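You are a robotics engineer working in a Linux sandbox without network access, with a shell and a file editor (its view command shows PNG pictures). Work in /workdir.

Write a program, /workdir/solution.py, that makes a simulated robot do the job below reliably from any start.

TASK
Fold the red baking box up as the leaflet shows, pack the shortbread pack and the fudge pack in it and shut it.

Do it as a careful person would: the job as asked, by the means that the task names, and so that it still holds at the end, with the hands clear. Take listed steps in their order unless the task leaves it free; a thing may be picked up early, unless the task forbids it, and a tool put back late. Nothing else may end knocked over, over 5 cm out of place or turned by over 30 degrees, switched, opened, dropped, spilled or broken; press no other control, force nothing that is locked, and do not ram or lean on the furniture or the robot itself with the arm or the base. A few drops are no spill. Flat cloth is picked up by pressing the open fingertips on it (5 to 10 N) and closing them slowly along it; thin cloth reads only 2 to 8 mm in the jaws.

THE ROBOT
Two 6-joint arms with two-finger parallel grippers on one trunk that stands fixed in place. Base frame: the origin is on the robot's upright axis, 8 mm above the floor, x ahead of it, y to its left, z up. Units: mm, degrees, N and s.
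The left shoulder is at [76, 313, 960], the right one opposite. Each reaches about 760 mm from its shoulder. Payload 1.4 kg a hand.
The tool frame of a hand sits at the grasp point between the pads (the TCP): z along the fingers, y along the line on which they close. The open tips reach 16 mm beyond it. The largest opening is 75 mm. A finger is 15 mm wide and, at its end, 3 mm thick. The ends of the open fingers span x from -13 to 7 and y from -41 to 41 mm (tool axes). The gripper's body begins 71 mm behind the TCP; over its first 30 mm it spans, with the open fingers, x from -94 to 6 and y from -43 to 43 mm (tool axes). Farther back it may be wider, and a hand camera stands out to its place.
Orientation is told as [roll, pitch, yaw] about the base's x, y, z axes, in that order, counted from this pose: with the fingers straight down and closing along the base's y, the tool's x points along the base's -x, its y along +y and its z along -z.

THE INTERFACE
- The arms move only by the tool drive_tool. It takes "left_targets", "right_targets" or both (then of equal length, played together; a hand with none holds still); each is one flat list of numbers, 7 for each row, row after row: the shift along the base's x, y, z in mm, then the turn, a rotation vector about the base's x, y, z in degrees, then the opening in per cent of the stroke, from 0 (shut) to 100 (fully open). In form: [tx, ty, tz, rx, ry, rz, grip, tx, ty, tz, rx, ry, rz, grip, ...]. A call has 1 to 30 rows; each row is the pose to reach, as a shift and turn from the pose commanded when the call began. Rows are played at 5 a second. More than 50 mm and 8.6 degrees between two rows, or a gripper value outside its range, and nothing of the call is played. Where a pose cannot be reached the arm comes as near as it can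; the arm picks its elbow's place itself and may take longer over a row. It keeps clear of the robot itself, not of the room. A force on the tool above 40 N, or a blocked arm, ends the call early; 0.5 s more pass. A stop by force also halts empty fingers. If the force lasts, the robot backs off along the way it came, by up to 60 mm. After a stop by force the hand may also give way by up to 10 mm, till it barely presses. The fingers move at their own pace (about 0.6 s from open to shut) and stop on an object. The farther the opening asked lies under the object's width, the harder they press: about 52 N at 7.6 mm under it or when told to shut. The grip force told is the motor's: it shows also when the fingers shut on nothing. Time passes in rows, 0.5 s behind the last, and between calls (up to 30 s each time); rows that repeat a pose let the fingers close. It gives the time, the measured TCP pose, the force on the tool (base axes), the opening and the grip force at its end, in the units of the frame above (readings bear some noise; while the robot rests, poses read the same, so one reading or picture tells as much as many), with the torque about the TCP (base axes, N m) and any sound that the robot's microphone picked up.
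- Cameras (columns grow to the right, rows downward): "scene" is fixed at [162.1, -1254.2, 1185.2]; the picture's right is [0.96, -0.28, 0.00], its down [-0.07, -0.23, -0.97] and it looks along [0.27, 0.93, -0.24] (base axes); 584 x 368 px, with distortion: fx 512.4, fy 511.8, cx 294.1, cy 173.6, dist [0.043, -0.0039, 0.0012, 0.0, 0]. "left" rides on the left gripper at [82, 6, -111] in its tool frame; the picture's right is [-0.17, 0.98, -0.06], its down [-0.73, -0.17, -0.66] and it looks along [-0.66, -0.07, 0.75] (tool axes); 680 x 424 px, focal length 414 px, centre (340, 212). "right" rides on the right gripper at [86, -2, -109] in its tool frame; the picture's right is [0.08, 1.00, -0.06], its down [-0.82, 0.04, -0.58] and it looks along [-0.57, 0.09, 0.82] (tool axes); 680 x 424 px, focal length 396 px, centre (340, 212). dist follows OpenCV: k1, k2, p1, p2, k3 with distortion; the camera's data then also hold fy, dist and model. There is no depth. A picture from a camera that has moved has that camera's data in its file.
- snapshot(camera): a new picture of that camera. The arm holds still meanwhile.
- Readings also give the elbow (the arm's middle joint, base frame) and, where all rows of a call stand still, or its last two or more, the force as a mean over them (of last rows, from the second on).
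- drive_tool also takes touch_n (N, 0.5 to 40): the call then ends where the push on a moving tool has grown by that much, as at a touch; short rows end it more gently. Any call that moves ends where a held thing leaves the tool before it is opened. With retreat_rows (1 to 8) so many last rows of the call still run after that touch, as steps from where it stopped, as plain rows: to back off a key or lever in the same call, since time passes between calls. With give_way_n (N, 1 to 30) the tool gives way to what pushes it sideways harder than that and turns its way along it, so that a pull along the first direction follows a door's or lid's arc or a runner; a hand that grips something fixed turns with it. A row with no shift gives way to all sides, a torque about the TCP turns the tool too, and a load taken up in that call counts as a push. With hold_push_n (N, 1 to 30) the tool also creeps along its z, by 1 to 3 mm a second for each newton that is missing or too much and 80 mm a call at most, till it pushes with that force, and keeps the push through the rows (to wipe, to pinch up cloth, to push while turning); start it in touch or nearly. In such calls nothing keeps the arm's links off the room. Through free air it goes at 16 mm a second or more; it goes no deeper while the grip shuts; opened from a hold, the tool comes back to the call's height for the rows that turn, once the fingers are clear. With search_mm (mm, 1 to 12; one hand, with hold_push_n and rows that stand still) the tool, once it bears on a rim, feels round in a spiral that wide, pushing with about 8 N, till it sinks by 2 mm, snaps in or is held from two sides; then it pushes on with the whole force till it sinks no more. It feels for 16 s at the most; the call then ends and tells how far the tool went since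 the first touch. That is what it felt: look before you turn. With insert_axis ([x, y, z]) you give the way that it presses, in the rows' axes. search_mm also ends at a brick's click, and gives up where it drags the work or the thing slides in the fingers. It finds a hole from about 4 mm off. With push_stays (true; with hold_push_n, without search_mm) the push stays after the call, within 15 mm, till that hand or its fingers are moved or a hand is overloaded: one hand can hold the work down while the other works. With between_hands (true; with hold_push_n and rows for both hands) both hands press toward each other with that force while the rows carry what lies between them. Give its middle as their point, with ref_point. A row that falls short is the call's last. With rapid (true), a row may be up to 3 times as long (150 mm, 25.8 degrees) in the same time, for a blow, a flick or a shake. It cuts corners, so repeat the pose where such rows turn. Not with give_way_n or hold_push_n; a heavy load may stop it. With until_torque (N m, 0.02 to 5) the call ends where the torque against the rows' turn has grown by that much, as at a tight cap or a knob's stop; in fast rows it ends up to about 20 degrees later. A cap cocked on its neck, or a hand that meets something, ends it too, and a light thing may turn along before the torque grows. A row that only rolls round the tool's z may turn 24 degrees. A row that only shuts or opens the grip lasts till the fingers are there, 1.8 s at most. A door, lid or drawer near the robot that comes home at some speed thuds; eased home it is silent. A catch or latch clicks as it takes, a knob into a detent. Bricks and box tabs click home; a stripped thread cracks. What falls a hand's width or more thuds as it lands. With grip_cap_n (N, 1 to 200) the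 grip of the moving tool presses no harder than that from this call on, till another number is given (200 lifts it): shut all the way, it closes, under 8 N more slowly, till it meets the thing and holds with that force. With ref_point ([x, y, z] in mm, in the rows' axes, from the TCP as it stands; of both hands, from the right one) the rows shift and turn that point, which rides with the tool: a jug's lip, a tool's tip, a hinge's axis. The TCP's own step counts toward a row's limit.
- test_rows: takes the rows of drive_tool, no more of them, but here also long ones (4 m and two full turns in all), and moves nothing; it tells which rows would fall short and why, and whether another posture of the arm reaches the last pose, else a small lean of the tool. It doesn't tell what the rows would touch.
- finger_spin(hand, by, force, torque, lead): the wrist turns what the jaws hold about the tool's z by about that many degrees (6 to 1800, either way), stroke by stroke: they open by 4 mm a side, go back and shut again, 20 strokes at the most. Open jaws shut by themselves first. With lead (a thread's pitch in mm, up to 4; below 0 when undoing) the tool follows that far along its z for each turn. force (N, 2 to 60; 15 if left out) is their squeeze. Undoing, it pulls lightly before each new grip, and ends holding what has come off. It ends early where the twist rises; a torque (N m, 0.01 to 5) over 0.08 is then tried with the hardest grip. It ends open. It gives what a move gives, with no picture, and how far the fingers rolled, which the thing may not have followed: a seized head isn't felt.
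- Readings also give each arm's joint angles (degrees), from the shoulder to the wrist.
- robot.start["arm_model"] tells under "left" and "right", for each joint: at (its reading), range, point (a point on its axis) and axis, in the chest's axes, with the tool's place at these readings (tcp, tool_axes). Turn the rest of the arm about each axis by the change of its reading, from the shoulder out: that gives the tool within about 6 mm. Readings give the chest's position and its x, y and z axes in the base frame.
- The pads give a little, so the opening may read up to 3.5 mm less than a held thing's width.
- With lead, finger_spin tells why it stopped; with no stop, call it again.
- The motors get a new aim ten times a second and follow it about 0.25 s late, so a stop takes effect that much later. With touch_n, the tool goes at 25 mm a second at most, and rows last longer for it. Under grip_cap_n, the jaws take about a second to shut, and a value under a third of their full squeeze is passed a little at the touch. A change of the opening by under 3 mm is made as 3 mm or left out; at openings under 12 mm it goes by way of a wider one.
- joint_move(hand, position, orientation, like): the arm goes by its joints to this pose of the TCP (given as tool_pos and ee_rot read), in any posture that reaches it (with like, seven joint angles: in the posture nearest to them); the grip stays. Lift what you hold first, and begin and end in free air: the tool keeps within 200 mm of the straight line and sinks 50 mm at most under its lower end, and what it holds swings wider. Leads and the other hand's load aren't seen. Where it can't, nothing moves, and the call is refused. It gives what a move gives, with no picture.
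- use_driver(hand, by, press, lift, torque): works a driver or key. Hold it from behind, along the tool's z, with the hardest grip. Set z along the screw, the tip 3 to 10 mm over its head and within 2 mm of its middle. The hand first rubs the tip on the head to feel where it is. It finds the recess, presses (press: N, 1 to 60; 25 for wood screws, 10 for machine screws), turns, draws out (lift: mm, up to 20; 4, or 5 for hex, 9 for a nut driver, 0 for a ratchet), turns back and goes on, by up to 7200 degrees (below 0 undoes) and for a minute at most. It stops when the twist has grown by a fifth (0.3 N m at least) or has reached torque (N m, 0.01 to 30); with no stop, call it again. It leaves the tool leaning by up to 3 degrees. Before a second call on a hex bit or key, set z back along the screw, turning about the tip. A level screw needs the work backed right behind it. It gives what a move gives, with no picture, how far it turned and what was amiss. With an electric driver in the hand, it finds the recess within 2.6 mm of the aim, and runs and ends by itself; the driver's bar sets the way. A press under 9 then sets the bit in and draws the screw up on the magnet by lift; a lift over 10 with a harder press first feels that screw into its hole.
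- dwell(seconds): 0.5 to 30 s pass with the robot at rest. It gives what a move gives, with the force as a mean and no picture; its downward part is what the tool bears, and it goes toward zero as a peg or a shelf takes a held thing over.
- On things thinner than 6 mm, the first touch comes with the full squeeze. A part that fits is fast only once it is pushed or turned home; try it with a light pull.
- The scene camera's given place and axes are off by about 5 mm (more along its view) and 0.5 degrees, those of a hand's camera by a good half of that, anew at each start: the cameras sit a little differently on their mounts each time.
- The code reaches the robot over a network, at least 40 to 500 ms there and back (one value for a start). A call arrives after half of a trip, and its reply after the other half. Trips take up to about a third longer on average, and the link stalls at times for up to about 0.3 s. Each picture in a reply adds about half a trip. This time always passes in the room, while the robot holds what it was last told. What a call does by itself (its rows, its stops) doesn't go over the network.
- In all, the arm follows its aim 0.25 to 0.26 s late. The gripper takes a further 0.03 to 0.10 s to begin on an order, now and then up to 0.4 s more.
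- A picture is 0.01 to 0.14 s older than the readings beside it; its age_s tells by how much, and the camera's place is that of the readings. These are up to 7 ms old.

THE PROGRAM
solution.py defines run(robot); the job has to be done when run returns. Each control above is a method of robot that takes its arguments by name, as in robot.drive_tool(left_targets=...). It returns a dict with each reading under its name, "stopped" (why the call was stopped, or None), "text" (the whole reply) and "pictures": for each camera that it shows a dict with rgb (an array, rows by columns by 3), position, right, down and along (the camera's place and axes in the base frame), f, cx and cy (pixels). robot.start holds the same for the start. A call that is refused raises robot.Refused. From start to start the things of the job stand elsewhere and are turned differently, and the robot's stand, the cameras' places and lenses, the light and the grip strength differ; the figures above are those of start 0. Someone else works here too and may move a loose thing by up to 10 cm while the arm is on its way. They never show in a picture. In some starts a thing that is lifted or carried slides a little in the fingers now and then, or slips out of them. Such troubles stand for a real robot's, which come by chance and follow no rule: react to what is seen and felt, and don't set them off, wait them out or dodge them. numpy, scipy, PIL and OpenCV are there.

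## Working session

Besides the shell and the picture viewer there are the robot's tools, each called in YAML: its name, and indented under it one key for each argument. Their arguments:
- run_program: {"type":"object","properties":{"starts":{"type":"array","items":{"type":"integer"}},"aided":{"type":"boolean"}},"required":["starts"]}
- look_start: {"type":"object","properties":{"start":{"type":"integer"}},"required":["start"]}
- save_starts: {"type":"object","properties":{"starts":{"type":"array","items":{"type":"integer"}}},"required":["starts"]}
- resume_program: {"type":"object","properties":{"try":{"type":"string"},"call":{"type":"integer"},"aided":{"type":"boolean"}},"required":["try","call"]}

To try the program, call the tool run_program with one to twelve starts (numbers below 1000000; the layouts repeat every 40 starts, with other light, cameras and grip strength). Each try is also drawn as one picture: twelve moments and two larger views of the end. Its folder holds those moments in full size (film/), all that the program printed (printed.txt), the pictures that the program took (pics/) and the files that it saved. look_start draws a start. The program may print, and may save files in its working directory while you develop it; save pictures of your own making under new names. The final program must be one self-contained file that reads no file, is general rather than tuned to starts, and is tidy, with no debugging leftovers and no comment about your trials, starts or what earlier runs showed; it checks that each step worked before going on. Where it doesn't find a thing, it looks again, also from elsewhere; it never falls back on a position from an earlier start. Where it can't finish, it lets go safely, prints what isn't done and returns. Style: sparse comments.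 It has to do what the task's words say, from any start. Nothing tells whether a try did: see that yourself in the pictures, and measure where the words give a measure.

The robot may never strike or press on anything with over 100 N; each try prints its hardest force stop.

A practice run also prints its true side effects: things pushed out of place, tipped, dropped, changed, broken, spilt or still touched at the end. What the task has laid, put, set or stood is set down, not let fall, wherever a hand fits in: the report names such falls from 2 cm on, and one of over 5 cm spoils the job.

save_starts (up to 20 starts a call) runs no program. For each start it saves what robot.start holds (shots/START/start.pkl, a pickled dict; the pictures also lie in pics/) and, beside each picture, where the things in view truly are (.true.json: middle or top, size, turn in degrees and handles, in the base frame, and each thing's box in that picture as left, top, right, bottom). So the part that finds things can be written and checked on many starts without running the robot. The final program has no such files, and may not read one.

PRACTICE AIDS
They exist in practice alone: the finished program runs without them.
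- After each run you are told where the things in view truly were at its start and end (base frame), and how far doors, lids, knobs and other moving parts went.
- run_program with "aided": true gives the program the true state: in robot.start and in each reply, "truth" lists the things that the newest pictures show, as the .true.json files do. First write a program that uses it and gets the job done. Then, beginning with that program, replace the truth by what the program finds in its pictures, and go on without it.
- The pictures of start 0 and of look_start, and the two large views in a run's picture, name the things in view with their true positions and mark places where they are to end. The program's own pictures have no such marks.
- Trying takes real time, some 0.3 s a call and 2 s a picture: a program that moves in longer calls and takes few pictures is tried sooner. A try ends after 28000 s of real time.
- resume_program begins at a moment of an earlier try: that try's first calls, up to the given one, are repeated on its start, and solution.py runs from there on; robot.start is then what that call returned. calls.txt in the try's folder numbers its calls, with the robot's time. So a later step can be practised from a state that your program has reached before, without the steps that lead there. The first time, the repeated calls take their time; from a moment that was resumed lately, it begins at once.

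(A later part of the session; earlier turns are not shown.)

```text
truly, at the start (base frame, mm): red baking box middle [533.0, -102.0, 745.0], turned 20.0 degrees; shortbread pack middle [535.0, -393.0, 753.0], turned 30.0 degrees; red baking box inside top [532.0, -100.0, 746.0], turned 20.0 degrees; fudge pack middle [395.0, 384.0, 753.0], turned 3.0 degrees; red baking box left lid wing middle [361.0, 81.0, 745.0], turned to 0.0 degrees (shut 90.0, open 0.0); red baking box lid middle [457.0, 111.0, 745.0], turned to 0.0 degrees (shut 90.0, open 0.0); red baking box lid flap middle [422.0, 211.0, 745.0], turned to 0.0 degrees (shut 90.0, open 0.0); red baking box left back ear middle [390.0, -30.0, 745.0], turned to 0.0 degrees (shut 90.0, open 0.0); red baking box back wall middle [494.0, 7.0, 745.0], turned to -0.0 degrees (shut 90.0, open 0.0); red baking box right lid wing middle [551.0, 148.0, 745.0], turned to 0.0 degrees (shut 90.0, open 0.0); red baking box left side middle [429.0, -139.0, 745.0], turned to 0.0 degrees (shut 90.0, open 0.0); red baking box right back ear middle [599.0, 44.0, 745.0], turned to 0.0 degrees (shut 90.0, open 0.0); red baking box left front ear middle [468.0, -250.0, 745.0], turned to -0.0 degrees (shut 90.0, open 0.0); red baking box right side middle [637.0, -65.0, 745.0], turned to 0.0 degrees (shut 90.0, open 0.0)
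truly, at the end (base frame, mm): red baking box middle [380.0, -33.0, 745.0], turned 2.0 degrees; shortbread pack middle [380.0, -62.0, 756.0], turned 2.0 degrees; fudge pack middle [379.0, 4.0, 756.0], turned 2.0 degrees; red baking box wall top middle [384.0, -122.0, 793.0], turned to 89.4 degrees (shut 90.0, open 0.0); red baking box front wall middle [384.0, -125.0, 769.0], turned to 89.4 degrees (shut 90.0, open 0.0); red baking box inner wall middle [383.0, -118.0, 769.0], turned to 89.7 degrees (shut 90.0, open 0.0); red baking box lid flap middle [383.0, -114.0, 773.0], turned to 86.9 degrees (shut 90.0, open 0.0); red baking box right front ear middle [441.0, -119.0, 769.0], turned to 89.6 degrees (shut 90.0, open 0.0); red baking box back wall middle [376.0, 59.0, 769.0], turned to 87.4 degrees (shut 90.0, open 0.0); red baking box right back ear middle [436.0, 57.0, 769.0], turned to 89.4 degrees (shut 90.0, open 0.0); red baking box lid middle [380.0, -26.0, 792.0], turned to 92.8 degrees (shut 90.0, open 0.0)
truly, parts that move: red baking box left lid wing turns from 90 (shut) to 0 (open) degrees: 0 at the start, 0 to 172 on the way, 94.3 at the end; red baking box lid turns from 90 (shut) to 0 (open) degrees: 0 at the start, -1.3 to 92.8 on the way, 92.8 at the end; red baking box lid flap turns from 90 (shut) to 0 (open) degrees: 0 at the start, 0 to 111.9 on the way, 86.9 at the end; red baking box left back ear turns from 90 (shut) to 0 (open) degrees: 0 at the start, -35.3 to 171.6 on the way, 89.4 at the end; red baking box back wall turns from 90 (shut) to 0 (open) degrees: -0 at the start, -0 to 90.6 on the way, 87.4 at the end; red baking box right lid wing turns from 90 (shut) to 0 (open) degrees: 0 at the start, 0 to 172 on the way, 93.8 at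 the end; red baking box left side turns from 90 (shut) to 0 (open) degrees: 0 at the start, 0 to 149.6 on the way, 89.2 at the end; red baking box right back ear turns from 90 (shut) to 0 (open) degrees: 0 at the start, -39.2 to 170.1 on the way, 89.4 at the end

start 112: the program ran to its end; ended at 854 s after 458 calls; force stops 0; side effects: none; picture: runs/094_start112/film.png
truly, at the start (base frame, mm): red baking box middle [538.0, 75.0, 744.0], turned 27.0 degrees; shortbread pack middle [349.0, 531.0, 752.0], turned 178.0 degrees; red baking box inside top [538.0, 76.0, 745.0], turned 27.0 degrees; fudge pack middle [704.0, -253.0, 752.0], turned 168.0 degrees; red baking box lid flap middle [386.0, 370.0, 744.0], turned to 0.0 degrees (shut 90.0, open 0.0); red baking box lid middle [434.0, 276.0, 744.0], turned to 0.0 degrees (shut 90.0, open 0.0); red baking box left lid wing middle [344.0, 232.0, 744.0], turned to 0.0 degrees (shut 90.0, open 0.0); red baking box right lid wing middle [522.0, 325.0, 744.0], turned to 0.0 degrees (shut 90.0, open 0.0); red baking box left front ear middle [494.0, -80.0, 744.0], turned to -0.0 degrees (shut 90.0, open 0.0)
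truly, at the end (base frame, mm): red baking box middle [389.0, -34.0, 744.0], turned 1.0 degrees; shortbread pack middle [387.0, 7.0, 755.0], turned -178.0 degrees; red baking box inside top [389.0, -32.0, 745.0], turned 1.0 degrees; fudge pack middle [385.0, -64.0, 755.0], turned -178.0 degrees; red baking box wall top middle [391.0, -122.0, 792.0], turned to 90.0 degrees (shut 90.0, open 0.0); red baking box front wall middle [391.0, -126.0, 768.0], turned to 89.4 degrees (shut 90.0, open 0.0); red baking box inner wall middle [391.0, -119.0, 768.0], turned to 89.2 degrees (shut 90.0, open 0.0); red baking box lid flap middle [390.0, -115.0, 769.0], turned to 88.1 degrees (shut 90.0, open 0.0); red baking box right front ear middle [448.0, -121.0, 768.0], turned to 89.6 degrees (shut 90.0, open 0.0); red baking box back wall middle [387.0, 58.0, 768.0], turned to 89.2 degrees (shut 90.0, open 0.0); red baking box left back ear middle [327.0, 53.0, 768.0], turned to 89.5 degrees (shut 90.0, open 0.0); red baking box right back ear middle [446.0, 55.0, 768.0], turned to 91.2 degrees (shut 90.0, open 0.0); red baking box lid middle [389.0, -28.0, 790.0], turned to 91.9 degrees (shut 90.0, open 0.0); red baking box left side middle [302.0, -36.0, 768.0], turned to 89.3 degrees (shut 90.0, open 0.0)
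truly, parts that move: red baking box lid flap turns from 90 (shut) to 0 (open) degrees: 0 at the start, 0 to 118.5 on the way, 88.1 at the end; red baking box lid turns from 90 (shut) to 0 (open) degrees: 0 at the start, -2.2 to 91.9 on the way, 91.9 at the end; red baking box left lid wing turns from 90 (shut) to 0 (open) degrees: 0 at the start, 0 to 172 on the way, 93.7 at the end; red baking box right lid wing turns from 90 (shut) to 0 (open) degrees: 0 at the start, 0 to 172 on the way, 93.3 at the end; red baking box left front ear turns from 90 (shut) to 0 (open) degrees: -0 at the start, -34.7 to 171.5 on the way, 89.6 at the end; red baking box left back ear turns from 90 (shut) to 0 (open) degrees: 0 at the start, -34.6 to 172 on the way, 89.5 at the end; red baking box back wall turns from 90 (shut) to 0 (open) degrees: -0 at the start, -0 to 90.5 on the way, 89.2 at the end; red baking box right back ear turns from 90 (shut) to 0 (open) degrees: 0 at the start, -44.1 to 172 on the way, 91.2 at the end

start 113: the program ran to its end; ended at 915 s after 493 calls; force stops 0; side effects: none; picture: runs/094_start113/film.png
truly, at the start (base frame, mm): red baking box middle [432.0, -251.0, 734.0], turned -8.0 degrees; shortbread pack middle [352.0, -558.0, 742.0], turned 0.0 degrees; red baking box inside top [432.0, -249.0, 735.0], turned -8.0 degrees; fudge pack middle [577.0, 216.0, 742.0], turned 25.0 degrees; red baking box left front ear middle [307.0, -353.0, 734.0], turned to -0.0 degrees (shut 90.0, open 0.0); red baking box left side middle [322.0, -236.0, 734.0], turned to 0.0 degrees (shut 90.0, open 0.0); red baking box front wall middle [417.0, -366.0, 734.0], turned to -0.0 degrees (shut 90.0, open 0.0); red baking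 box wall top middle [413.0, -393.0, 734.0], turned to -0.0 degrees (shut 90.0, open 0.0); red baking box inner wall middle [409.0, -419.0, 734.0], turned to 0.0 degrees (shut 90.0, open 0.0); red baking box left back ear middle [338.0, -122.0, 734.0], turned to 0.0 degrees (shut 90.0, open 0.0); red baking box right front ear middle [526.0, -382.0, 734.0], turned to -0.0 degrees (shut 90.0, open 0.0); red baking box back wall middle [448.0, -136.0, 734.0], turned to -0.0 degrees (shut 90.0, open 0.0); red baking box right side middle [542.0, -266.0, 734.0], turned to 0.0 degrees (shut 90.0, open 0.0); red baking box lid flap middle [476.0, 78.0, 734.0], turned to 0.0 degrees (shut 90.0, open 0.0); red baking box right back ear middle [557.0, -151.0, 734.0], turned to 0.0 degrees (shut 90.0, open 0.0); red baking box left lid wing middle [363.0, -10.0, 734.0], turned to 0.0 degrees (shut 90.0, open 0.0)
truly, at the end (base frame, mm): red baking box middle [385.0, -30.0, 734.0], turned -2.0 degrees; fudge pack middle [385.0, 11.0, 745.0], turned -2.0 degrees; red baking box wall top middle [381.0, -118.0, 782.0], turned to 90.3 degrees (shut 90.0, open 0.0); red baking box front wall middle [381.0, -122.0, 758.0], turned to 89.4 degrees (shut 90.0, open 0.0); red baking box inner wall middle [382.0, -114.0, 758.0], turned to 88.8 degrees (shut 90.0, open 0.0); red baking box lid flap middle [382.0, -110.0, 761.0], turned to 86.7 degrees (shut 90.0, open 0.0); red baking box right front ear middle [439.0, -120.0, 758.0], turned to 89.6 degrees (shut 90.0, open 0.0); red baking box back wall middle [388.0, 63.0, 758.0], turned to 87.5 degrees (shut 90.0, open 0.0); red baking box right back ear middle [448.0, 56.0, 758.0], turned to 89.8 degrees (shut 90.0, open 0.0);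 red baking box lid middle [385.0, -23.0, 781.0], turned to 93.0 degrees (shut 90.0, open 0.0); red baking box left side middle [298.0, -27.0, 758.0], turned to 89.5 degrees (shut 90.0, open 0.0); red baking box right side middle [472.0, -33.0, 758.0], turned to 89.2 degrees (shut 90.0, open 0.0)
truly, parts that move: red baking box left front ear turns from 90 (shut) to 0 (open) degrees: -0 at the start, -70.6 to 169 on the way, 89.6 at the end; red baking box left side turns from 90 (shut) to 0 (open) degrees: 0 at the start, 0 to 159.9 on the way, 89.5 at the end; red baking box front wall turns from 90 (shut) to 0 (open) degrees: -0 at the start, -0.1 to 90.5 on the way, 89.4 at the end; red baking box wall top turns from 90 (shut) to 0 (open) degrees: -0 at the start, -0 to 97.7 on the way, 90.3 at the end; red baking box inner wall turns from 90 (shut) to 0 (open) degrees: 0 at the start, 0 to 109.7 on the way, 88.8 at the end; red baking box left back ear turns from 90 (shut) to 0 (open) degrees: 0 at the start, -70.6 to 169.9 on the way, 90.1 at the end; red baking box right front ear turns from 90 (shut) to 0 (open) degrees: -0 at the start, -33.8 to 171.2 on the way, 89.6 at the end; red baking box back wall turns from 90 (shut) to 0 (open) degrees: -0 at the start, -0 to 90.6 on the way, 87.5 at the end

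start 114: the program ran to its end; ended at 991 s after 527 calls; force stops 0; side effects: none; picture: runs/094_start114/film.png
truly, at the start (base frame, mm): red baking box middle [507.0, -44.0, 736.0], turned 12.0 degrees; shortbread pack middle [558.0, 357.0, 745.0], turned 112.0 degrees; red baking box inside top [507.0, -42.0, 738.0], turned 12.0 degrees; fudge pack middle [683.0, -332.0, 745.0], turned -37.0 degrees; red baking box lid flap middle [437.0, 281.0, 736.0], turned to 0.0 degrees (shut 90.0, open 0.0); red baking box left lid wing middle [360.0, 159.0, 736.0], turned to 0.0 degrees (shut 90.0, open 0.0); red baking box lid middle [460.0, 177.0, 736.0], turned to 0.0 degrees (shut 90.0, open 0.0); red baking box left front ear middle [424.0, -182.0, 736.0], turned to -0.0 degrees (shut 90.0, open 0.0); red baking box right lid wing middle [557.0, 202.0, 736.0], turned to 0.0 degrees (shut 90.0, open 0.0)
truly, at the end (base frame, mm): red baking box middle [396.0, -24.0, 736.0], turned 0.0 degrees; shortbread pack middle [395.0, 16.0, 748.0], turned -180.0 degrees; red baking box inside top [396.0, -22.0, 738.0], turned 0.0 degrees; fudge pack middle [388.0, -60.0, 748.0], turned 0.0 degrees; red baking box wall top middle [396.0, -112.0, 784.0], turned to 90.1 degrees (shut 90.0, open 0.0); red baking box front wall middle [396.0, -116.0, 760.0], turned to 89.4 degrees (shut 90.0, open 0.0); red baking box inner wall middle [396.0, -109.0, 761.0], turned to 89.1 degrees (shut 90.0, open 0.0); red baking box lid flap middle [396.0, -104.0, 762.0], turned to 86.3 degrees (shut 90.0, open 0.0); red baking box right front ear middle [454.0, -112.0, 761.0], turned to 89.6 degrees (shut 90.0, open 0.0); red baking box back wall middle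 [395.0, 69.0, 760.0], turned to 87.5 degrees (shut 90.0, open 0.0); red baking box right back ear middle [455.0, 65.0, 760.0], turned to 89.8 degrees (shut 90.0, open 0.0); red baking box lid middle [396.0, -17.0, 783.0], turned to 93.4 degrees (shut 90.0, open 0.0); red baking box left side middle [309.0, -24.0, 760.0], turned to 89.6 degrees (shut 90.0, open 0.0)
truly, parts that move: red baking box lid flap turns from 90 (shut) to 0 (open) degrees: 0 at the start, 0 to 106.6 on the way, 86.3 at the end; red baking box left lid wing turns from 90 (shut) to 0 (open) degrees: 0 at the start, 0 to 172 on the way, 94.2 at the end; red baking box lid turns from 90 (shut) to 0 (open) degrees: 0 at the start, -1 to 93.4 on the way, 93.4 at the end; red baking box left front ear turns from 90 (shut) to 0 (open) degrees: -0 at the start, -77.8 to 170.4 on the way, 89.6 at the end; red baking box right lid wing turns from 90 (shut) to 0 (open) degrees: 0 at the start, 0 to 172 on the way, 96.7 at the end; red baking box left side turns from 90 (shut) to 0 (open) degrees: 0 at the start, 0 to 161.1 on the way, 89.6 at the end; red baking box wall top turns from 90 (shut) to 0 (open) degrees: -0 at the start, -0 to 97.3 on the way, 90.1 at the end; red baking box inner wall turns from 90 (shut) to 0 (open) degrees: 0 at the start, 0 to 109.5 on the way, 89.1 at the end

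start 115: the program ran to its end; ended at 941 s after 544 calls; force stops 0; side effects: none; picture: runs/094_start115/film.png
truly, at the start (base frame, mm): red baking box middle [325.0, -255.0, 732.0], turned -13.0 degrees; shortbread pack middle [572.0, 162.0, 740.0], turned 87.0 degrees; red baking box inside top [326.0, -254.0, 733.0], turned -13.0 degrees; fudge pack middle [230.0, -519.0, 740.0], turned -127.0 degrees; red baking box front wall middle [298.0, -368.0, 732.0], turned to -0.0 degrees (shut 90.0, open 0.0); red baking box wall top middle [292.0, -394.0, 732.0], turned to -0.0 degrees (shut 90.0, open 0.0); red baking box inner wall middle [286.0, -421.0, 732.0], turned to 0.0 degrees (shut 90.0, open 0.0); red baking box left front ear middle [190.0, -344.0, 732.0], turned to -0.0 degrees (shut 90.0, open 0.0); red baking box left side middle [218.0, -229.0, 732.0], turned to 0.0 degrees (shut 90.0, open 0.0); red baking box right front ear middle [405.0, -395.0, 732.0], turned to -0.0 degrees (shut 90.0, open 0.0); red baking box right side middle [433.0, -281.0, 732.0], turned to 0.0 degrees (shut 90.0, open 0.0); red baking box back wall middle [352.0, -143.0, 732.0], turned to -0.0 degrees (shut 90.0, open 0.0); red baking box left back ear middle [244.0, -117.0, 732.0], turned to 0.0 degrees (shut 90.0, open 0.0); red baking box right back ear middle [459.0, -169.0, 732.0], turned to 0.0 degrees (shut 90.0, open 0.0); red baking box lid middle [378.0, -35.0, 732.0], turned to 0.0 degrees (shut 90.0, open 0.0); red baking box lid flap middle [402.0, 68.0, 732.0], turned to 0.0 degrees (shut 90.0, open 0.0)
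truly, at the end (base frame, mm): red baking box middle [385.0, -24.0, 732.0], turned -1.0 degrees; shortbread pack middle [383.0, 18.0, 743.0], turned -1.0 degrees; red baking box inside top [385.0, -22.0, 733.0], turned -1.0 degrees; fudge pack middle [377.0, -54.0, 743.0], turned 0.0 degrees; red baking box wall top middle [384.0, -112.0, 780.0], turned to 89.7 degrees (shut 90.0, open 0.0); red baking box front wall middle [384.0, -115.0, 756.0], turned to 89.4 degrees (shut 90.0, open 0.0); red baking box inner wall middle [384.0, -108.0, 756.0], turned to 89.5 degrees (shut 90.0, open 0.0); red baking box lid flap middle [384.0, -104.0, 759.0], turned to 88.3 degrees (shut 90.0, open 0.0); red baking box right front ear middle [441.0, -113.0, 756.0], turned to 89.6 degrees (shut 90.0, open 0.0); red baking box back wall middle [387.0, 69.0, 756.0], turned to 88.8 degrees (shut 90.0, open 0.0); red baking box right back ear middle [447.0, 64.0, 756.0], turned to 89.5 degrees (shut 90.0, open 0.0); red baking box lid middle [385.0, -18.0, 779.0], turned to 91.7 degrees (shut 90.0, open 0.0); red baking box left lid wing middle [304.0, -19.0, 760.0], turned to 93.0 degrees (shut 90.0, open 0.0); red baking box left side middle [298.0, -22.0, 756.0], turned to 89.2 degrees (shut 90.0, open 0.0); christmas card middle [670.0, -673.0, 771.0], turned -152.0 degrees; red baking box right lid wing middle [466.0, -22.0, 760.0], turned to 93.8 degrees (shut 90.0, open 0.0)
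truly, parts that move: red baking box front wall turns from 90 (shut) to 0 (open) degrees: -0 at the start, -0.1 to 90.5 on the way, 89.4 at the end; red baking box wall top turns from 90 (shut) to 0 (open) degrees: -0 at the start, -0 to 97.3 on the way, 89.7 at the end; red baking box inner wall turns from 90 (shut) to 0 (open) degrees: 0 at the start, 0 to 107 on the way, 89.5 at the end; red baking box left front ear turns from 90 (shut) to 0 (open) degrees: -0 at the start, -71.3 to 171.1 on the way, 89.6 at the end; red baking box left side turns from 90 (shut) to 0 (open) degrees: 0 at the start, 0 to 160.2 on the way, 89.2 at the end; red baking box right front ear turns from 90 (shut) to 0 (open) degrees: -0 at the start, -46.4 to 170.5 on the way, 89.6 at the end; red baking box right side turns from 90 (shut) to 0 (open) degrees: 0 at the start, 0 to 152.1 on the way, 89.2 at the end; red baking box back wall turns from 90 (shut) to 0 (open) degrees: -0 at the start, -0 to 90.6 on the way, 88.8 at the end

start 116: the program ran to its end; ended at 875 s after 501 calls; force stops 0; side effects: none; picture: runs/094_start116/film.png
truly, at the start (base frame, mm): red baking box middle [374.0, -107.0, 738.0], turned 18.0 degrees; shortbread pack middle [538.0, -323.0, 747.0], turned 76.0 degrees; red baking box inside top [373.0, -105.0, 740.0], turned 18.0 degrees; fudge pack middle [430.0, 373.0, 747.0], turned -48.0 degrees; red baking box lid flap middle [273.0, 209.0, 738.0], turned to 0.0 degrees (shut 90.0, open 0.0); red baking box left front ear middle [304.0, -253.0, 738.0], turned to -0.0 degrees (shut 90.0, open 0.0); red baking box inner wall middle [425.0, -269.0, 738.0], turned to 0.0 degrees (shut 90.0, open 0.0); red baking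 box wall top middle [417.0, -243.0, 738.0], turned to -0.0 degrees (shut 90.0, open 0.0); red baking box front wall middle [409.0, -217.0, 738.0], turned to -0.0 degrees (shut 90.0, open 0.0); red baking box right lid wing middle [400.0, 142.0, 738.0], turned to 0.0 degrees (shut 90.0, open 0.0); red baking box lid middle [305.0, 109.0, 738.0], turned to 0.0 degrees (shut 90.0, open 0.0); red baking box left side middle [268.0, -141.0, 738.0], turned to 0.0 degrees (shut 90.0, open 0.0); red baking box left lid wing middle [208.0, 81.0, 738.0], turned to 0.0 degrees (shut 90.0, open 0.0)
truly, at the end (base frame, mm): red baking box middle [388.0, -25.0, 738.0], turned 0.0 degrees; shortbread pack middle [389.0, -55.0, 750.0], turned 0.0 degrees; fudge pack middle [386.0, 16.0, 750.0], turned -1.0 degrees; red baking box wall top middle [388.0, -114.0, 786.0], turned to 90.0 degrees (shut 90.0, open 0.0); red baking box front wall middle [388.0, -117.0, 762.0], turned to 89.4 degrees (shut 90.0, open 0.0); red baking box inner wall middle [388.0, -110.0, 763.0], turned to 89.1 degrees (shut 90.0, open 0.0); red baking box lid flap middle [388.0, -106.0, 765.0], turned to 88.9 degrees (shut 90.0, open 0.0); red baking box right front ear middle [445.0, -114.0, 763.0], turned to 89.6 degrees (shut 90.0, open 0.0); christmas card middle [719.0, -500.0, 797.0], turned -53.0 degrees; red baking box back wall middle [388.0, 67.0, 762.0], turned to 89.4 degrees (shut 90.0, open 0.0); red baking box right back ear middle [448.0, 63.0, 763.0], turned to 89.5 degrees (shut 90.0, open 0.0); red baking box lid middle [388.0, -20.0, 786.0], turned to 91.1 degrees (shut 90.0, open 0.0); red baking box left lid wing middle [307.0, -23.0, 767.0], turned to 92.3 degrees (shut 90.0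, open 0.0); red baking box left side middle [301.0, -25.0, 762.0], turned to 89.2 degrees (shut 90.0, open 0.0); christmas card middle [723.0, -626.0, 804.0], turned -62.0 degrees; red baking box right lid wing middle [469.0, -23.0, 767.0], turned to 93.4 degrees (shut 90.0, open 0.0)
truly, parts that move: red baking box lid flap turns from 90 (shut) to 0 (open) degrees: 0 at the start, 0 to 114.6 on the way, 88.9 at the end; red baking box left front ear turns from 90 (shut) to 0 (open) degrees: -0 at the start, -77.4 to 171.8 on the way, 89.6 at the end; red baking box inner wall turns from 90 (shut) to 0 (open) degrees: 0 at the start, 0 to 109.7 on the way, 89.1 at the end; red baking box wall top turns from 90 (shut) to 0 (open) degrees: -0 at the start, -0 to 97.5 on the way, 90 at the end; red baking box front wall turns from 90 (shut) to 0 (open) degrees: -0 at the start, -0.1 to 90.5 on the way, 89.4 at the end; red baking box right lid wing turns from 90 (shut) to 0 (open) degrees: 0 at the start, 0 to 172 on the way, 93.4 at the end; red baking box lid turns from 90 (shut) to 0 (open) degrees: 0 at the start, -1.6 to 91.1 on the way, 91.1 at the end; red baking box left side turns from 90 (shut) to 0 (open) degrees: 0 at the start, 0 to 161.1 on the way, 89.2 at the end
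```

```bash
cd /workdir && for d in runs/094_start*; do echo "$d: printed=[$(cat $d/printed.txt | head -3)] $(ls $d | tr '\n' ' ')"; done; head -5 runs/094_start105/calls.txt | cut -c1-300; grep -il "thud" runs/094_start*/calls.txt; grep -n -i "stop" runs/094_start105/calls.txt | cut -c1-400 | head
```

```text
runs/094_start105: printed=[] calls.txt film film.png pics printed.txt solution.py 
runs/094_start106: printed=[] calls.txt film film.png pics printed.txt solution.py 
runs/094_start107: printed=[] calls.txt film film.png pics printed.txt solution.py 
runs/094_start108: printed=[] calls.txt film film.png pics printed.txt solution.py 
runs/094_start109: printed=[] calls.txt film film.png pics printed.txt solution.py 
runs/094_start110: printed=[] calls.txt film film.png pics printed.txt solution.py 
runs/094_start111: printed=[] calls.txt film film.png pics printed.txt solution.py 
runs/094_start112: printed=[] calls.txt film film.png pics printed.txt solution.py 
runs/094_start113: printed=[] calls.txt film film.png pics printed.txt solution.py 
runs/094_start114: printed=[] calls.txt film film.png pics printed.txt solution.py 
runs/094_start115: printed=[] calls.txt film film.png pics printed.txt solution.py 
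runs/094_start116: printed=[] calls.txt film film.png pics printed.txt solution.py 
1 6.0 s drive_tool
2 7.1 s drive_tool
3 7.4 s snapshot
4 7.8 s snapshot
5 10.6 s drive_tool
```

View /workdir/runs/094_start113/film.png

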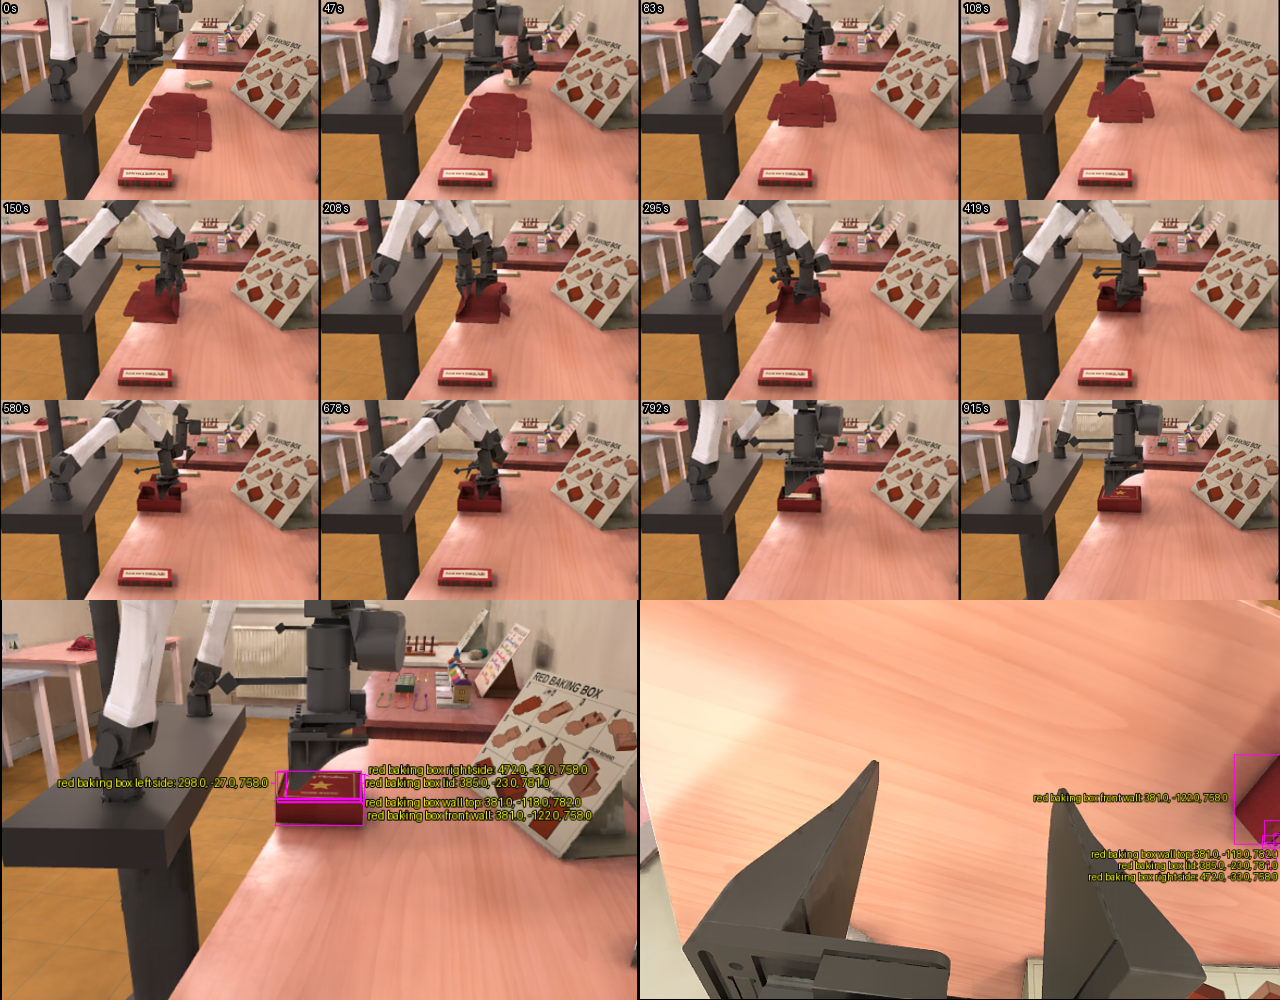

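```bash
cd /workdir && cp solution.py dev/bak/solution_094.py && cp -r src dev/bak/src_094 && ls runs/094_start113/pics | grep png | tail -14; ls runs/094_start113/film; ls dev | head -100; find . -iname "*leaf*" | head
```

```text
429_left.png
440_left.png
450_left.png
456_right.png
464_right.png
472_right.png
475_left.png
482_left.png
491_left.png
494_right.png
507_left.png
518_left.png
527_right.png
544_right.png
00_0s.png
01_47s.png
02_83s.png
03_108s.png
04_150s.png
05_208s.png
06_295s.png
07_419s.png
08_580s.png
09_678s.png
10_792s.png
11_915s.png
a.png
b.png
ba.py
bak
bp.py
cal.pkl
cal.py
cal2.pkl
cal2.py
cal3.pkl
cal3.py
dry.py
dry_old.py
e1.py
e2.py
e3.py
e4.py
e5.py
e6.py
e7.py
e8.py
e9.py
ed.py
edges.pkl
env.py
ex.py
fit0.py
found.pkl
fr.py
gt.py
gv.py
hx.py
hx_old.py
kin.py
kp.py
lf.py
lib.py
m0.png
m1.png
m2.png
m3.png
mk.sh
mont.py
mosaic.npy
o.sh
pr.py
ps.py
reach.py
src_old
st.py
summ.py
t.py
t0.py
t1.py
t2.py
t3.py
t4.py
t5.py
t6.py
tipfit.py
tr.sh
vis.py
x1.py
x2.py
x3.py
x_drop.py
xp.py
```

```bash
cd /workdir && cat dev/lf.py | head -30; cat > /tmp/m.py <<'EOF'
import glob,cv2,numpy as np
T=[]
for s in range(105,117):
    P=sorted(glob.glob(f'runs/094_start{s}/pics/*.png'),key=lambda p:int(p.split('/')[-1].split('_')[0]))
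    for p in (P[-5],P[-1]):
        im=cv2.resize(cv2.imread(p),(320,200)); cv2.putText(im,f'{s} '+p.split('/')[-1][:-4],(4,16),0,.55,(255,255,0),2); T.append(im)
cv2.imwrite('dev/final_packed.png',np.vstack([np.hstack(T[i:i+4]) for i in range(0,24,4)]))
EOF
python3 /tmp/m.py
```

```text
exec(open('/workdir/dev/env.py').read())
import glob
ims=[]
for d in sorted(glob.glob('/workdir/runs/07[89]*')):
    best=(0,None)
    for e in runlog(d.split('/')[-1]):
        t=e['truth'].get('leaflet')
        if not t or e['name']=='scene': continue
        p=dict(e['pic']); p['rgb']=np.zeros((424,680,3),np.uint8); cam=Camera(p); R=spin(2,t['yaw']); s=np.array(t['size'])
        C=np.array([t['centre']+R@[a*s[0]*.56,0,b*s[2]*.58] for a,b in((-1,1),(1,1),(1,-1),(-1,-1))])
        if ((C-cam.eye)@p['along']).min()<50: continue
        uv=cam.project(C)
        ins=((uv>-10)&(uv<[690,434])).all()
        ar=abs(cv2.contourArea(uv.astype(np.float32)))*ins
        if ar>best[0]: best=(ar,e,uv)
    if best[0]:
        _,e,uv=best; im=cv2.imdecode(e['pic']['rgb'],1)[:,:,::-1]
        ims.append(cv2.warpPerspective(im,cv2.getPerspectiveTransform(uv.astype(np.float32),np.float32([[0,0],[400,0],[400,300],[0,300]])),(400,300)))
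print(len(ims),s); sheet(ims[:9],3)
```

View /workdir/dev/final_packed.png

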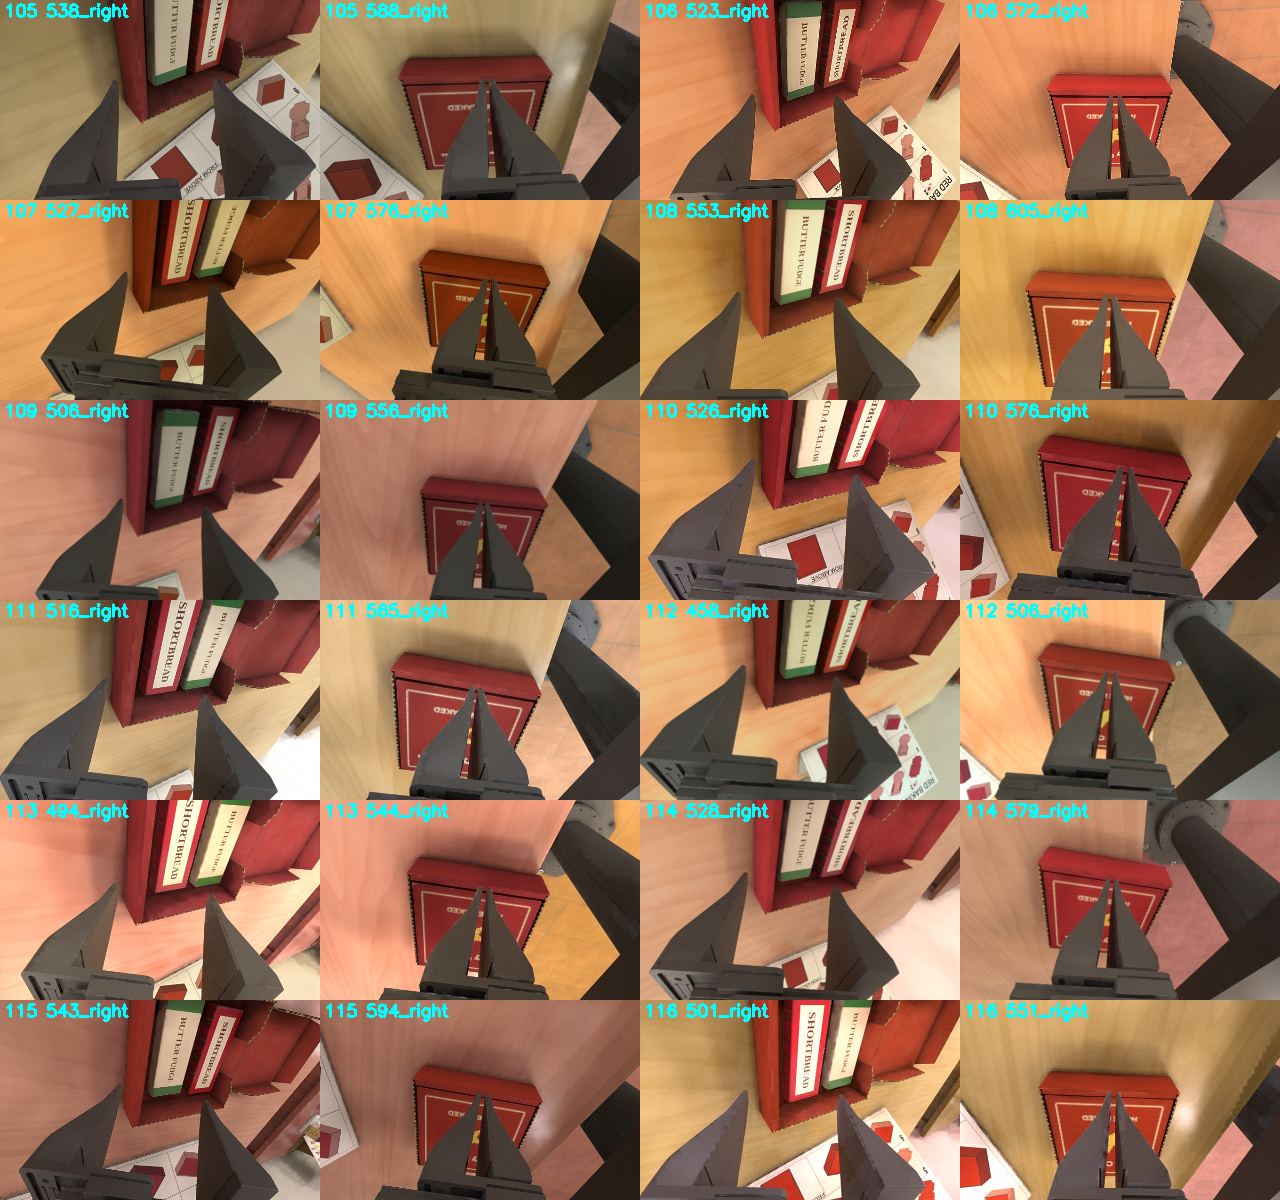

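```bash
cd /workdir && export OMP_NUM_THREADS=1 && grep -n "def sheet" -A6 dev/env.py && timeout 500 python3 dev/lf.py
```

```text
14:def sheet(ims,cols,out='/workdir/dev/a.png'):
15-    h=max(i.shape[0] for i in ims); w=max(i.shape[1] for i in ims); S=np.zeros((h*-(-len(ims)//cols),w*min(cols,len(ims)),3),np.uint8)
16-    for k,i in enumerate(ims): S[k//cols*h:k//cols*h+i.shape[0],k%cols*w:k%cols*w+i.shape[1]]=i
17-    cv2.imwrite(out,S)
18-def shot(s):
19-    T={}
20-    for c in ('scene','left','right'):
5 [420. 193. 265.]
```

run_program:
  starts: [117,118,119,120,121,122,123,124,125,126,127,134]

```text
start 117: the program ran to its end; ended at 64 s after 29 calls; force stops 0; side effects: none; picture: runs/095_start117/film.png
truly, at the start (base frame, mm): red baking box middle [498.0, -284.0, 740.0], turned -179.0 degrees; shortbread pack middle [693.0, 124.0, 749.0], turned 48.0 degrees; red baking box inside top [498.0, -285.0, 742.0], turned -179.0 degrees; fudge pack middle [419.0, -684.0, 749.0], turned 137.0 degrees; red baking box right front ear middle [386.0, -168.0, 740.0], turned to -0.0 degrees (shut 90.0, open 0.0); red baking box right lid wing middle [401.0, -514.0, 740.0], turned to 0.0 degrees (shut 90.0, open 0.0); red baking box inner wall middle [496.0, -114.0, 740.0], turned to 0.0 degrees (shut 90.0, open 0.0); red baking box wall top middle [496.0, -140.0, 740.0], turned to -0.0 degrees (shut 90.0, open 0.0); red baking box front wall middle [496.0, -168.0, 740.0], turned to -0.0 degrees (shut 90.0, open 0.0); red baking box right side middle [387.0, -285.0, 740.0], turned to 0.0 degrees (shut 90.0, open 0.0); red baking box right back ear middle [389.0, -400.0, 740.0], turned to 0.0 degrees (shut 90.0, open 0.0); red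 baking box lid flap middle [503.0, -616.0, 740.0], turned to 0.0 degrees (shut 90.0, open 0.0); red baking box lid middle [501.0, -510.0, 740.0], turned to 0.0 degrees (shut 90.0, open 0.0); red baking box left front ear middle [607.0, -165.0, 740.0], turned to -0.0 degrees (shut 90.0, open 0.0); red baking box back wall middle [500.0, -399.0, 740.0], turned to -0.0 degrees (shut 90.0, open 0.0)
truly, at the end (base frame, mm): red baking box middle [498.0, -284.0, 740.0], turned -179.0 degrees; shortbread pack middle [693.0, 124.0, 749.0], turned 48.0 degrees; red baking box inside top [498.0, -285.0, 742.0], turned -179.0 degrees; fudge pack middle [417.0, -684.0, 749.0], turned 137.0 degrees; red baking box right back ear middle [389.0, -400.0, 740.0], turned to 0.0 degrees (shut 90.0, open 0.0); red baking box right lid wing middle [401.0, -514.0, 740.0], turned to 0.0 degrees (shut 90.0, open 0.0); red baking box right side middle [387.0, -285.0, 740.0], turned to 0.0 degrees (shut 90.0, open 0.0); red baking box back wall middle [500.0, -399.0, 740.0], turned to -0.0 degrees (shut 90.0, open 0.0); red baking box lid middle [501.0, -510.0, 740.0], turned to 0.0 degrees (shut 90.0, open 0.0); red baking box lid flap middle [503.0, -616.0, 740.0], turned to 0.0 degrees (shut 90.0, open 0.0); red baking box left back ear middle [610.0, -397.0, 740.0], turned to 0.0 degrees (shut 90.0, open 0.0); red baking box right front ear middle [386.0, -168.0, 740.0], turned to -0.0 degrees (shut 90.0, open 0.0); red baking box left lid wing middle [602.0, -512.0, 740.0], turned to 0.0 degrees (shut 90.0, open 0.0); red baking box left side middle [609.0, -282.0, 740.0], turned to 0.0 degrees (shut 90.0, open 0.0); red baking box front wall middle [496.0, -168.0, 740.0], turned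 to -0.0 degrees (shut 90.0, open 0.0); red baking box wall top middle [496.0, -140.0, 740.0], turned to -0.0 degrees (shut 90.0, open 0.0)
truly, parts that move: red baking box right front ear turns from 90 (shut) to 0 (open) degrees: -0 at the start, -0 to -0 on the way, -0 at the end; red baking box right lid wing turns from 90 (shut) to 0 (open) degrees: 0 at the start, 0 to 0 on the way, 0 at the end; red baking box inner wall turns from 90 (shut) to 0 (open) degrees: 0 at the start, 0 to 0 on the way, 0 at the end; red baking box wall top turns from 90 (shut) to 0 (open) degrees: -0 at the start, -0 to -0 on the way, -0 at the end; red baking box front wall turns from 90 (shut) to 0 (open) degrees: -0 at the start, -0 to -0 on the way, -0 at the end; red baking box right side turns from 90 (shut) to 0 (open) degrees: 0 at the start, 0 to 0 on the way, 0 at the end; red baking box right back ear turns from 90 (shut) to 0 (open) degrees: 0 at the start, 0 to 0 on the way, 0 at the end; red baking box lid flap turns from 90 (shut) to 0 (open) degrees: 0 at the start, 0 to 0 on the way, 0 at the end
Stopped: there is no room for the fudge pack. Not done: make room, raise the side walls, turn the ears in, lock the front wall, raise the back wall, fold the wings and the flap, pack the box, shut the lid.

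start 118: the program ran to its end; ended at 871 s after 513 calls; force stops 0; side effects: none; picture: runs/095_start118/film.png
truly, at the start (base frame, mm): red baking box middle [381.0, -35.0, 745.0], turned -168.0 degrees; shortbread pack middle [319.0, -560.0, 754.0], turned -161.0 degrees; red baking box inside top [381.0, -37.0, 747.0], turned -168.0 degrees; fudge pack middle [427.0, 222.0, 754.0], turned 168.0 degrees; red baking box right front ear middle [248.0, 56.0, 745.0], turned to -0.0 degrees (shut 90.0, open 0.0); red baking box front wall middle [356.0, 78.0, 745.0], turned to -0.0 degrees (shut 90.0, open 0.0); red baking box wall top middle [351.0, 105.0, 745.0], turned to -0.0 degrees (shut 90.0, open 0.0); red baking box right side middle [273.0, -58.0, 745.0], turned to 0.0 degrees (shut 90.0, open 0.0); red baking box inner wall middle [345.0, 131.0, 745.0], turned to 0.0 degrees (shut 90.0, open 0.0); red baking box left front ear middle [464.0, 103.0, 745.0], turned to -0.0 degrees (shut 90.0, open 0.0); red baking box right back ear middle [297.0, -171.0, 745.0], turned to 0.0 degrees (shut 90.0, open 0.0); red baking box left side middle [489.0, -12.0, 745.0], turned to 0.0 degrees (shut 90.0, open 0.0); red baking box back wall middle [405.0, -148.0, 745.0], turned to -0.0 degrees (shut 90.0, open 0.0); red baking box right lid wing middle [331.0, -281.0, 745.0], turned to 0.0 degrees (shut 90.0, open 0.0); red baking box lid flap middle [451.0, -360.0, 745.0], turned to 0.0 degrees (shut 90.0, open 0.0); red baking box left back ear middle [513.0, -124.0, 745.0], turned to 0.0 degrees (shut 90.0, open 0.0)
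truly, at the end (base frame, mm): red baking box wall top middle [371.0, 113.0, 793.0], turned to 89.6 degrees (shut 90.0, open 0.0); red baking box front wall middle [371.0, 116.0, 769.0], turned to 89.4 degrees (shut 90.0, open 0.0); leaflet middle [685.0, -328.0, 876.0], turned -90.0 degrees; red baking box inner wall middle [371.0, 109.0, 770.0], turned to 89.5 degrees (shut 90.0, open 0.0); red baking box lid flap middle [372.0, 105.0, 772.0], turned to 88.1 degrees (shut 90.0, open 0.0); red baking box back wall middle [384.0, -68.0, 769.0], turned to 88.6 degrees (shut 90.0, open 0.0); red baking box lid middle [378.0, 18.0, 793.0], turned to 91.8 degrees (shut 90.0, open 0.0); christmas card middle [709.0, -633.0, 804.0], turned -57.0 degrees; christmas card middle [594.0, -763.0, 811.0], turned -132.0 degrees; red baking box left lid wing middle [458.0, 27.0, 774.0], turned to 94.9 degrees (shut 90.0, open 0.0); red baking box left side middle [464.0, 31.0, 769.0], turned to 89.2 degrees (shut 90.0, open 0.0); red baking box right lid wing middle [297.0, 15.0, 774.0], turned to 92.5 degrees (shut 90.0, open 0.0); red baking box right side middle [291.0, 18.0, 769.0], turned to 89.2 degrees (shut 90.0, open 0.0)
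truly, parts that move: red baking box right front ear turns from 90 (shut) to 0 (open) degrees: -0 at the start, -78 to 166.4 on the way, 89.6 at the end; red baking box front wall turns from 90 (shut) to 0 (open) degrees: -0 at the start, -0.1 to 90.5 on the way, 89.4 at the end; red baking box wall top turns from 90 (shut) to 0 (open) degrees: -0 at the start, -0 to 97.4 on the way, 89.6 at the end; red baking box right side turns from 90 (shut) to 0 (open) degrees: 0 at the start, 0 to 161.2 on the way, 89.2 at the end; red baking box inner wall turns from 90 (shut) to 0 (open) degrees: 0 at the start, 0 to 108.8 on the way, 89.5 at the end; red baking box left front ear turns from 90 (shut) to 0 (open) degrees: -0 at the start, -37.2 to 169.4 on the way, 89.6 at the end; red baking box right back ear turns from 90 (shut) to 0 (open) degrees: 0 at the start, -78 to 172 on the way, 90.9 at the end; red baking box left side turns from 90 (shut) to 0 (open) degrees: 0 at the start, 0 to 150.2 on the way, 89.2 at the end

start 119: the program ran to its end; ended at 989 s after 519 calls; force stops 0; side effects: none; picture: runs/095_start119/film.png
truly, at the start (base frame, mm): red baking box middle [365.0, -101.0, 749.0], turned 17.0 degrees; shortbread pack middle [518.0, -302.0, 757.0], turned 32.0 degrees; red baking box inside top [365.0, -99.0, 750.0], turned 17.0 degrees; fudge pack middle [431.0, 444.0, 757.0], turned -142.0 degrees; red baking box lid middle [301.0, 116.0, 749.0], turned to 0.0 degrees (shut 90.0, open 0.0); red baking box right lid wing middle [396.0, 148.0, 749.0], turned to 0.0 degrees (shut 90.0, open 0.0); red baking box lid flap middle [271.0, 218.0, 749.0], turned to 0.0 degrees (shut 90.0, open 0.0); red baking box left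 lid wing middle [203.0, 90.0, 749.0], turned to 0.0 degrees (shut 90.0, open 0.0); red baking box back wall middle [332.0, 10.0, 749.0], turned to -0.0 degrees (shut 90.0, open 0.0); red baking box right back ear middle [438.0, 41.0, 749.0], turned to 0.0 degrees (shut 90.0, open 0.0); red baking box left back ear middle [226.0, -22.0, 749.0], turned to 0.0 degrees (shut 90.0, open 0.0); red baking box right side middle [471.0, -69.0, 749.0], turned to 0.0 degrees (shut 90.0, open 0.0); red baking box left side middle [259.0, -132.0, 749.0], turned to 0.0 degrees (shut 90.0, open 0.0); red baking box left front ear middle [293.0, -245.0, 749.0], turned to -0.0 degrees (shut 90.0, open 0.0); red baking box inner wall middle [414.0, -264.0, 749.0], turned to 0.0 degrees (shut 90.0, open 0.0); red baking box wall top middle [406.0, -238.0, 749.0], turned to -0.0 degrees (shut 90.0, open 0.0)
truly, at the end (base frame, mm): red baking box middle [388.0, -26.0, 749.0], turned 1.0 degrees; shortbread pack middle [389.0, -54.0, 760.0], turned 1.0 degrees; fudge pack middle [388.0, 16.0, 760.0], turned -179.0 degrees; red baking box wall top middle [389.0, -114.0, 797.0], turned to 89.0 degrees (shut 90.0, open 0.0); red baking box front wall middle [389.0, -117.0, 773.0], turned to 89.4 degrees (shut 90.0, open 0.0); red baking box inner wall middle [389.0, -110.0, 773.0], turned to 90.1 degrees (shut 90.0, open 0.0); red baking box lid flap middle [389.0, -106.0, 777.0], turned to 87.6 degrees (shut 90.0, open 0.0); red baking box right front ear middle [446.0, -113.0, 773.0], turned to 89.6 degrees (shut 90.0, open 0.0); red baking box back wall middle [387.0, 67.0, 773.0], turned to 87.9 degrees (shut 90.0, open 0.0); red baking box right back ear middle [446.0, 63.0, 773.0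], turned to 90.0 degrees (shut 90.0, open 0.0); red baking box lid middle [388.0, -19.0, 797.0], turned to 92.1 degrees (shut 90.0, open 0.0); red baking box left side middle [301.0, -27.0, 773.0], turned to 89.2 degrees (shut 90.0, open 0.0); red baking box left lid wing middle [307.0, -23.0, 778.0], turned to 93.8 degrees (shut 90.0, open 0.0)
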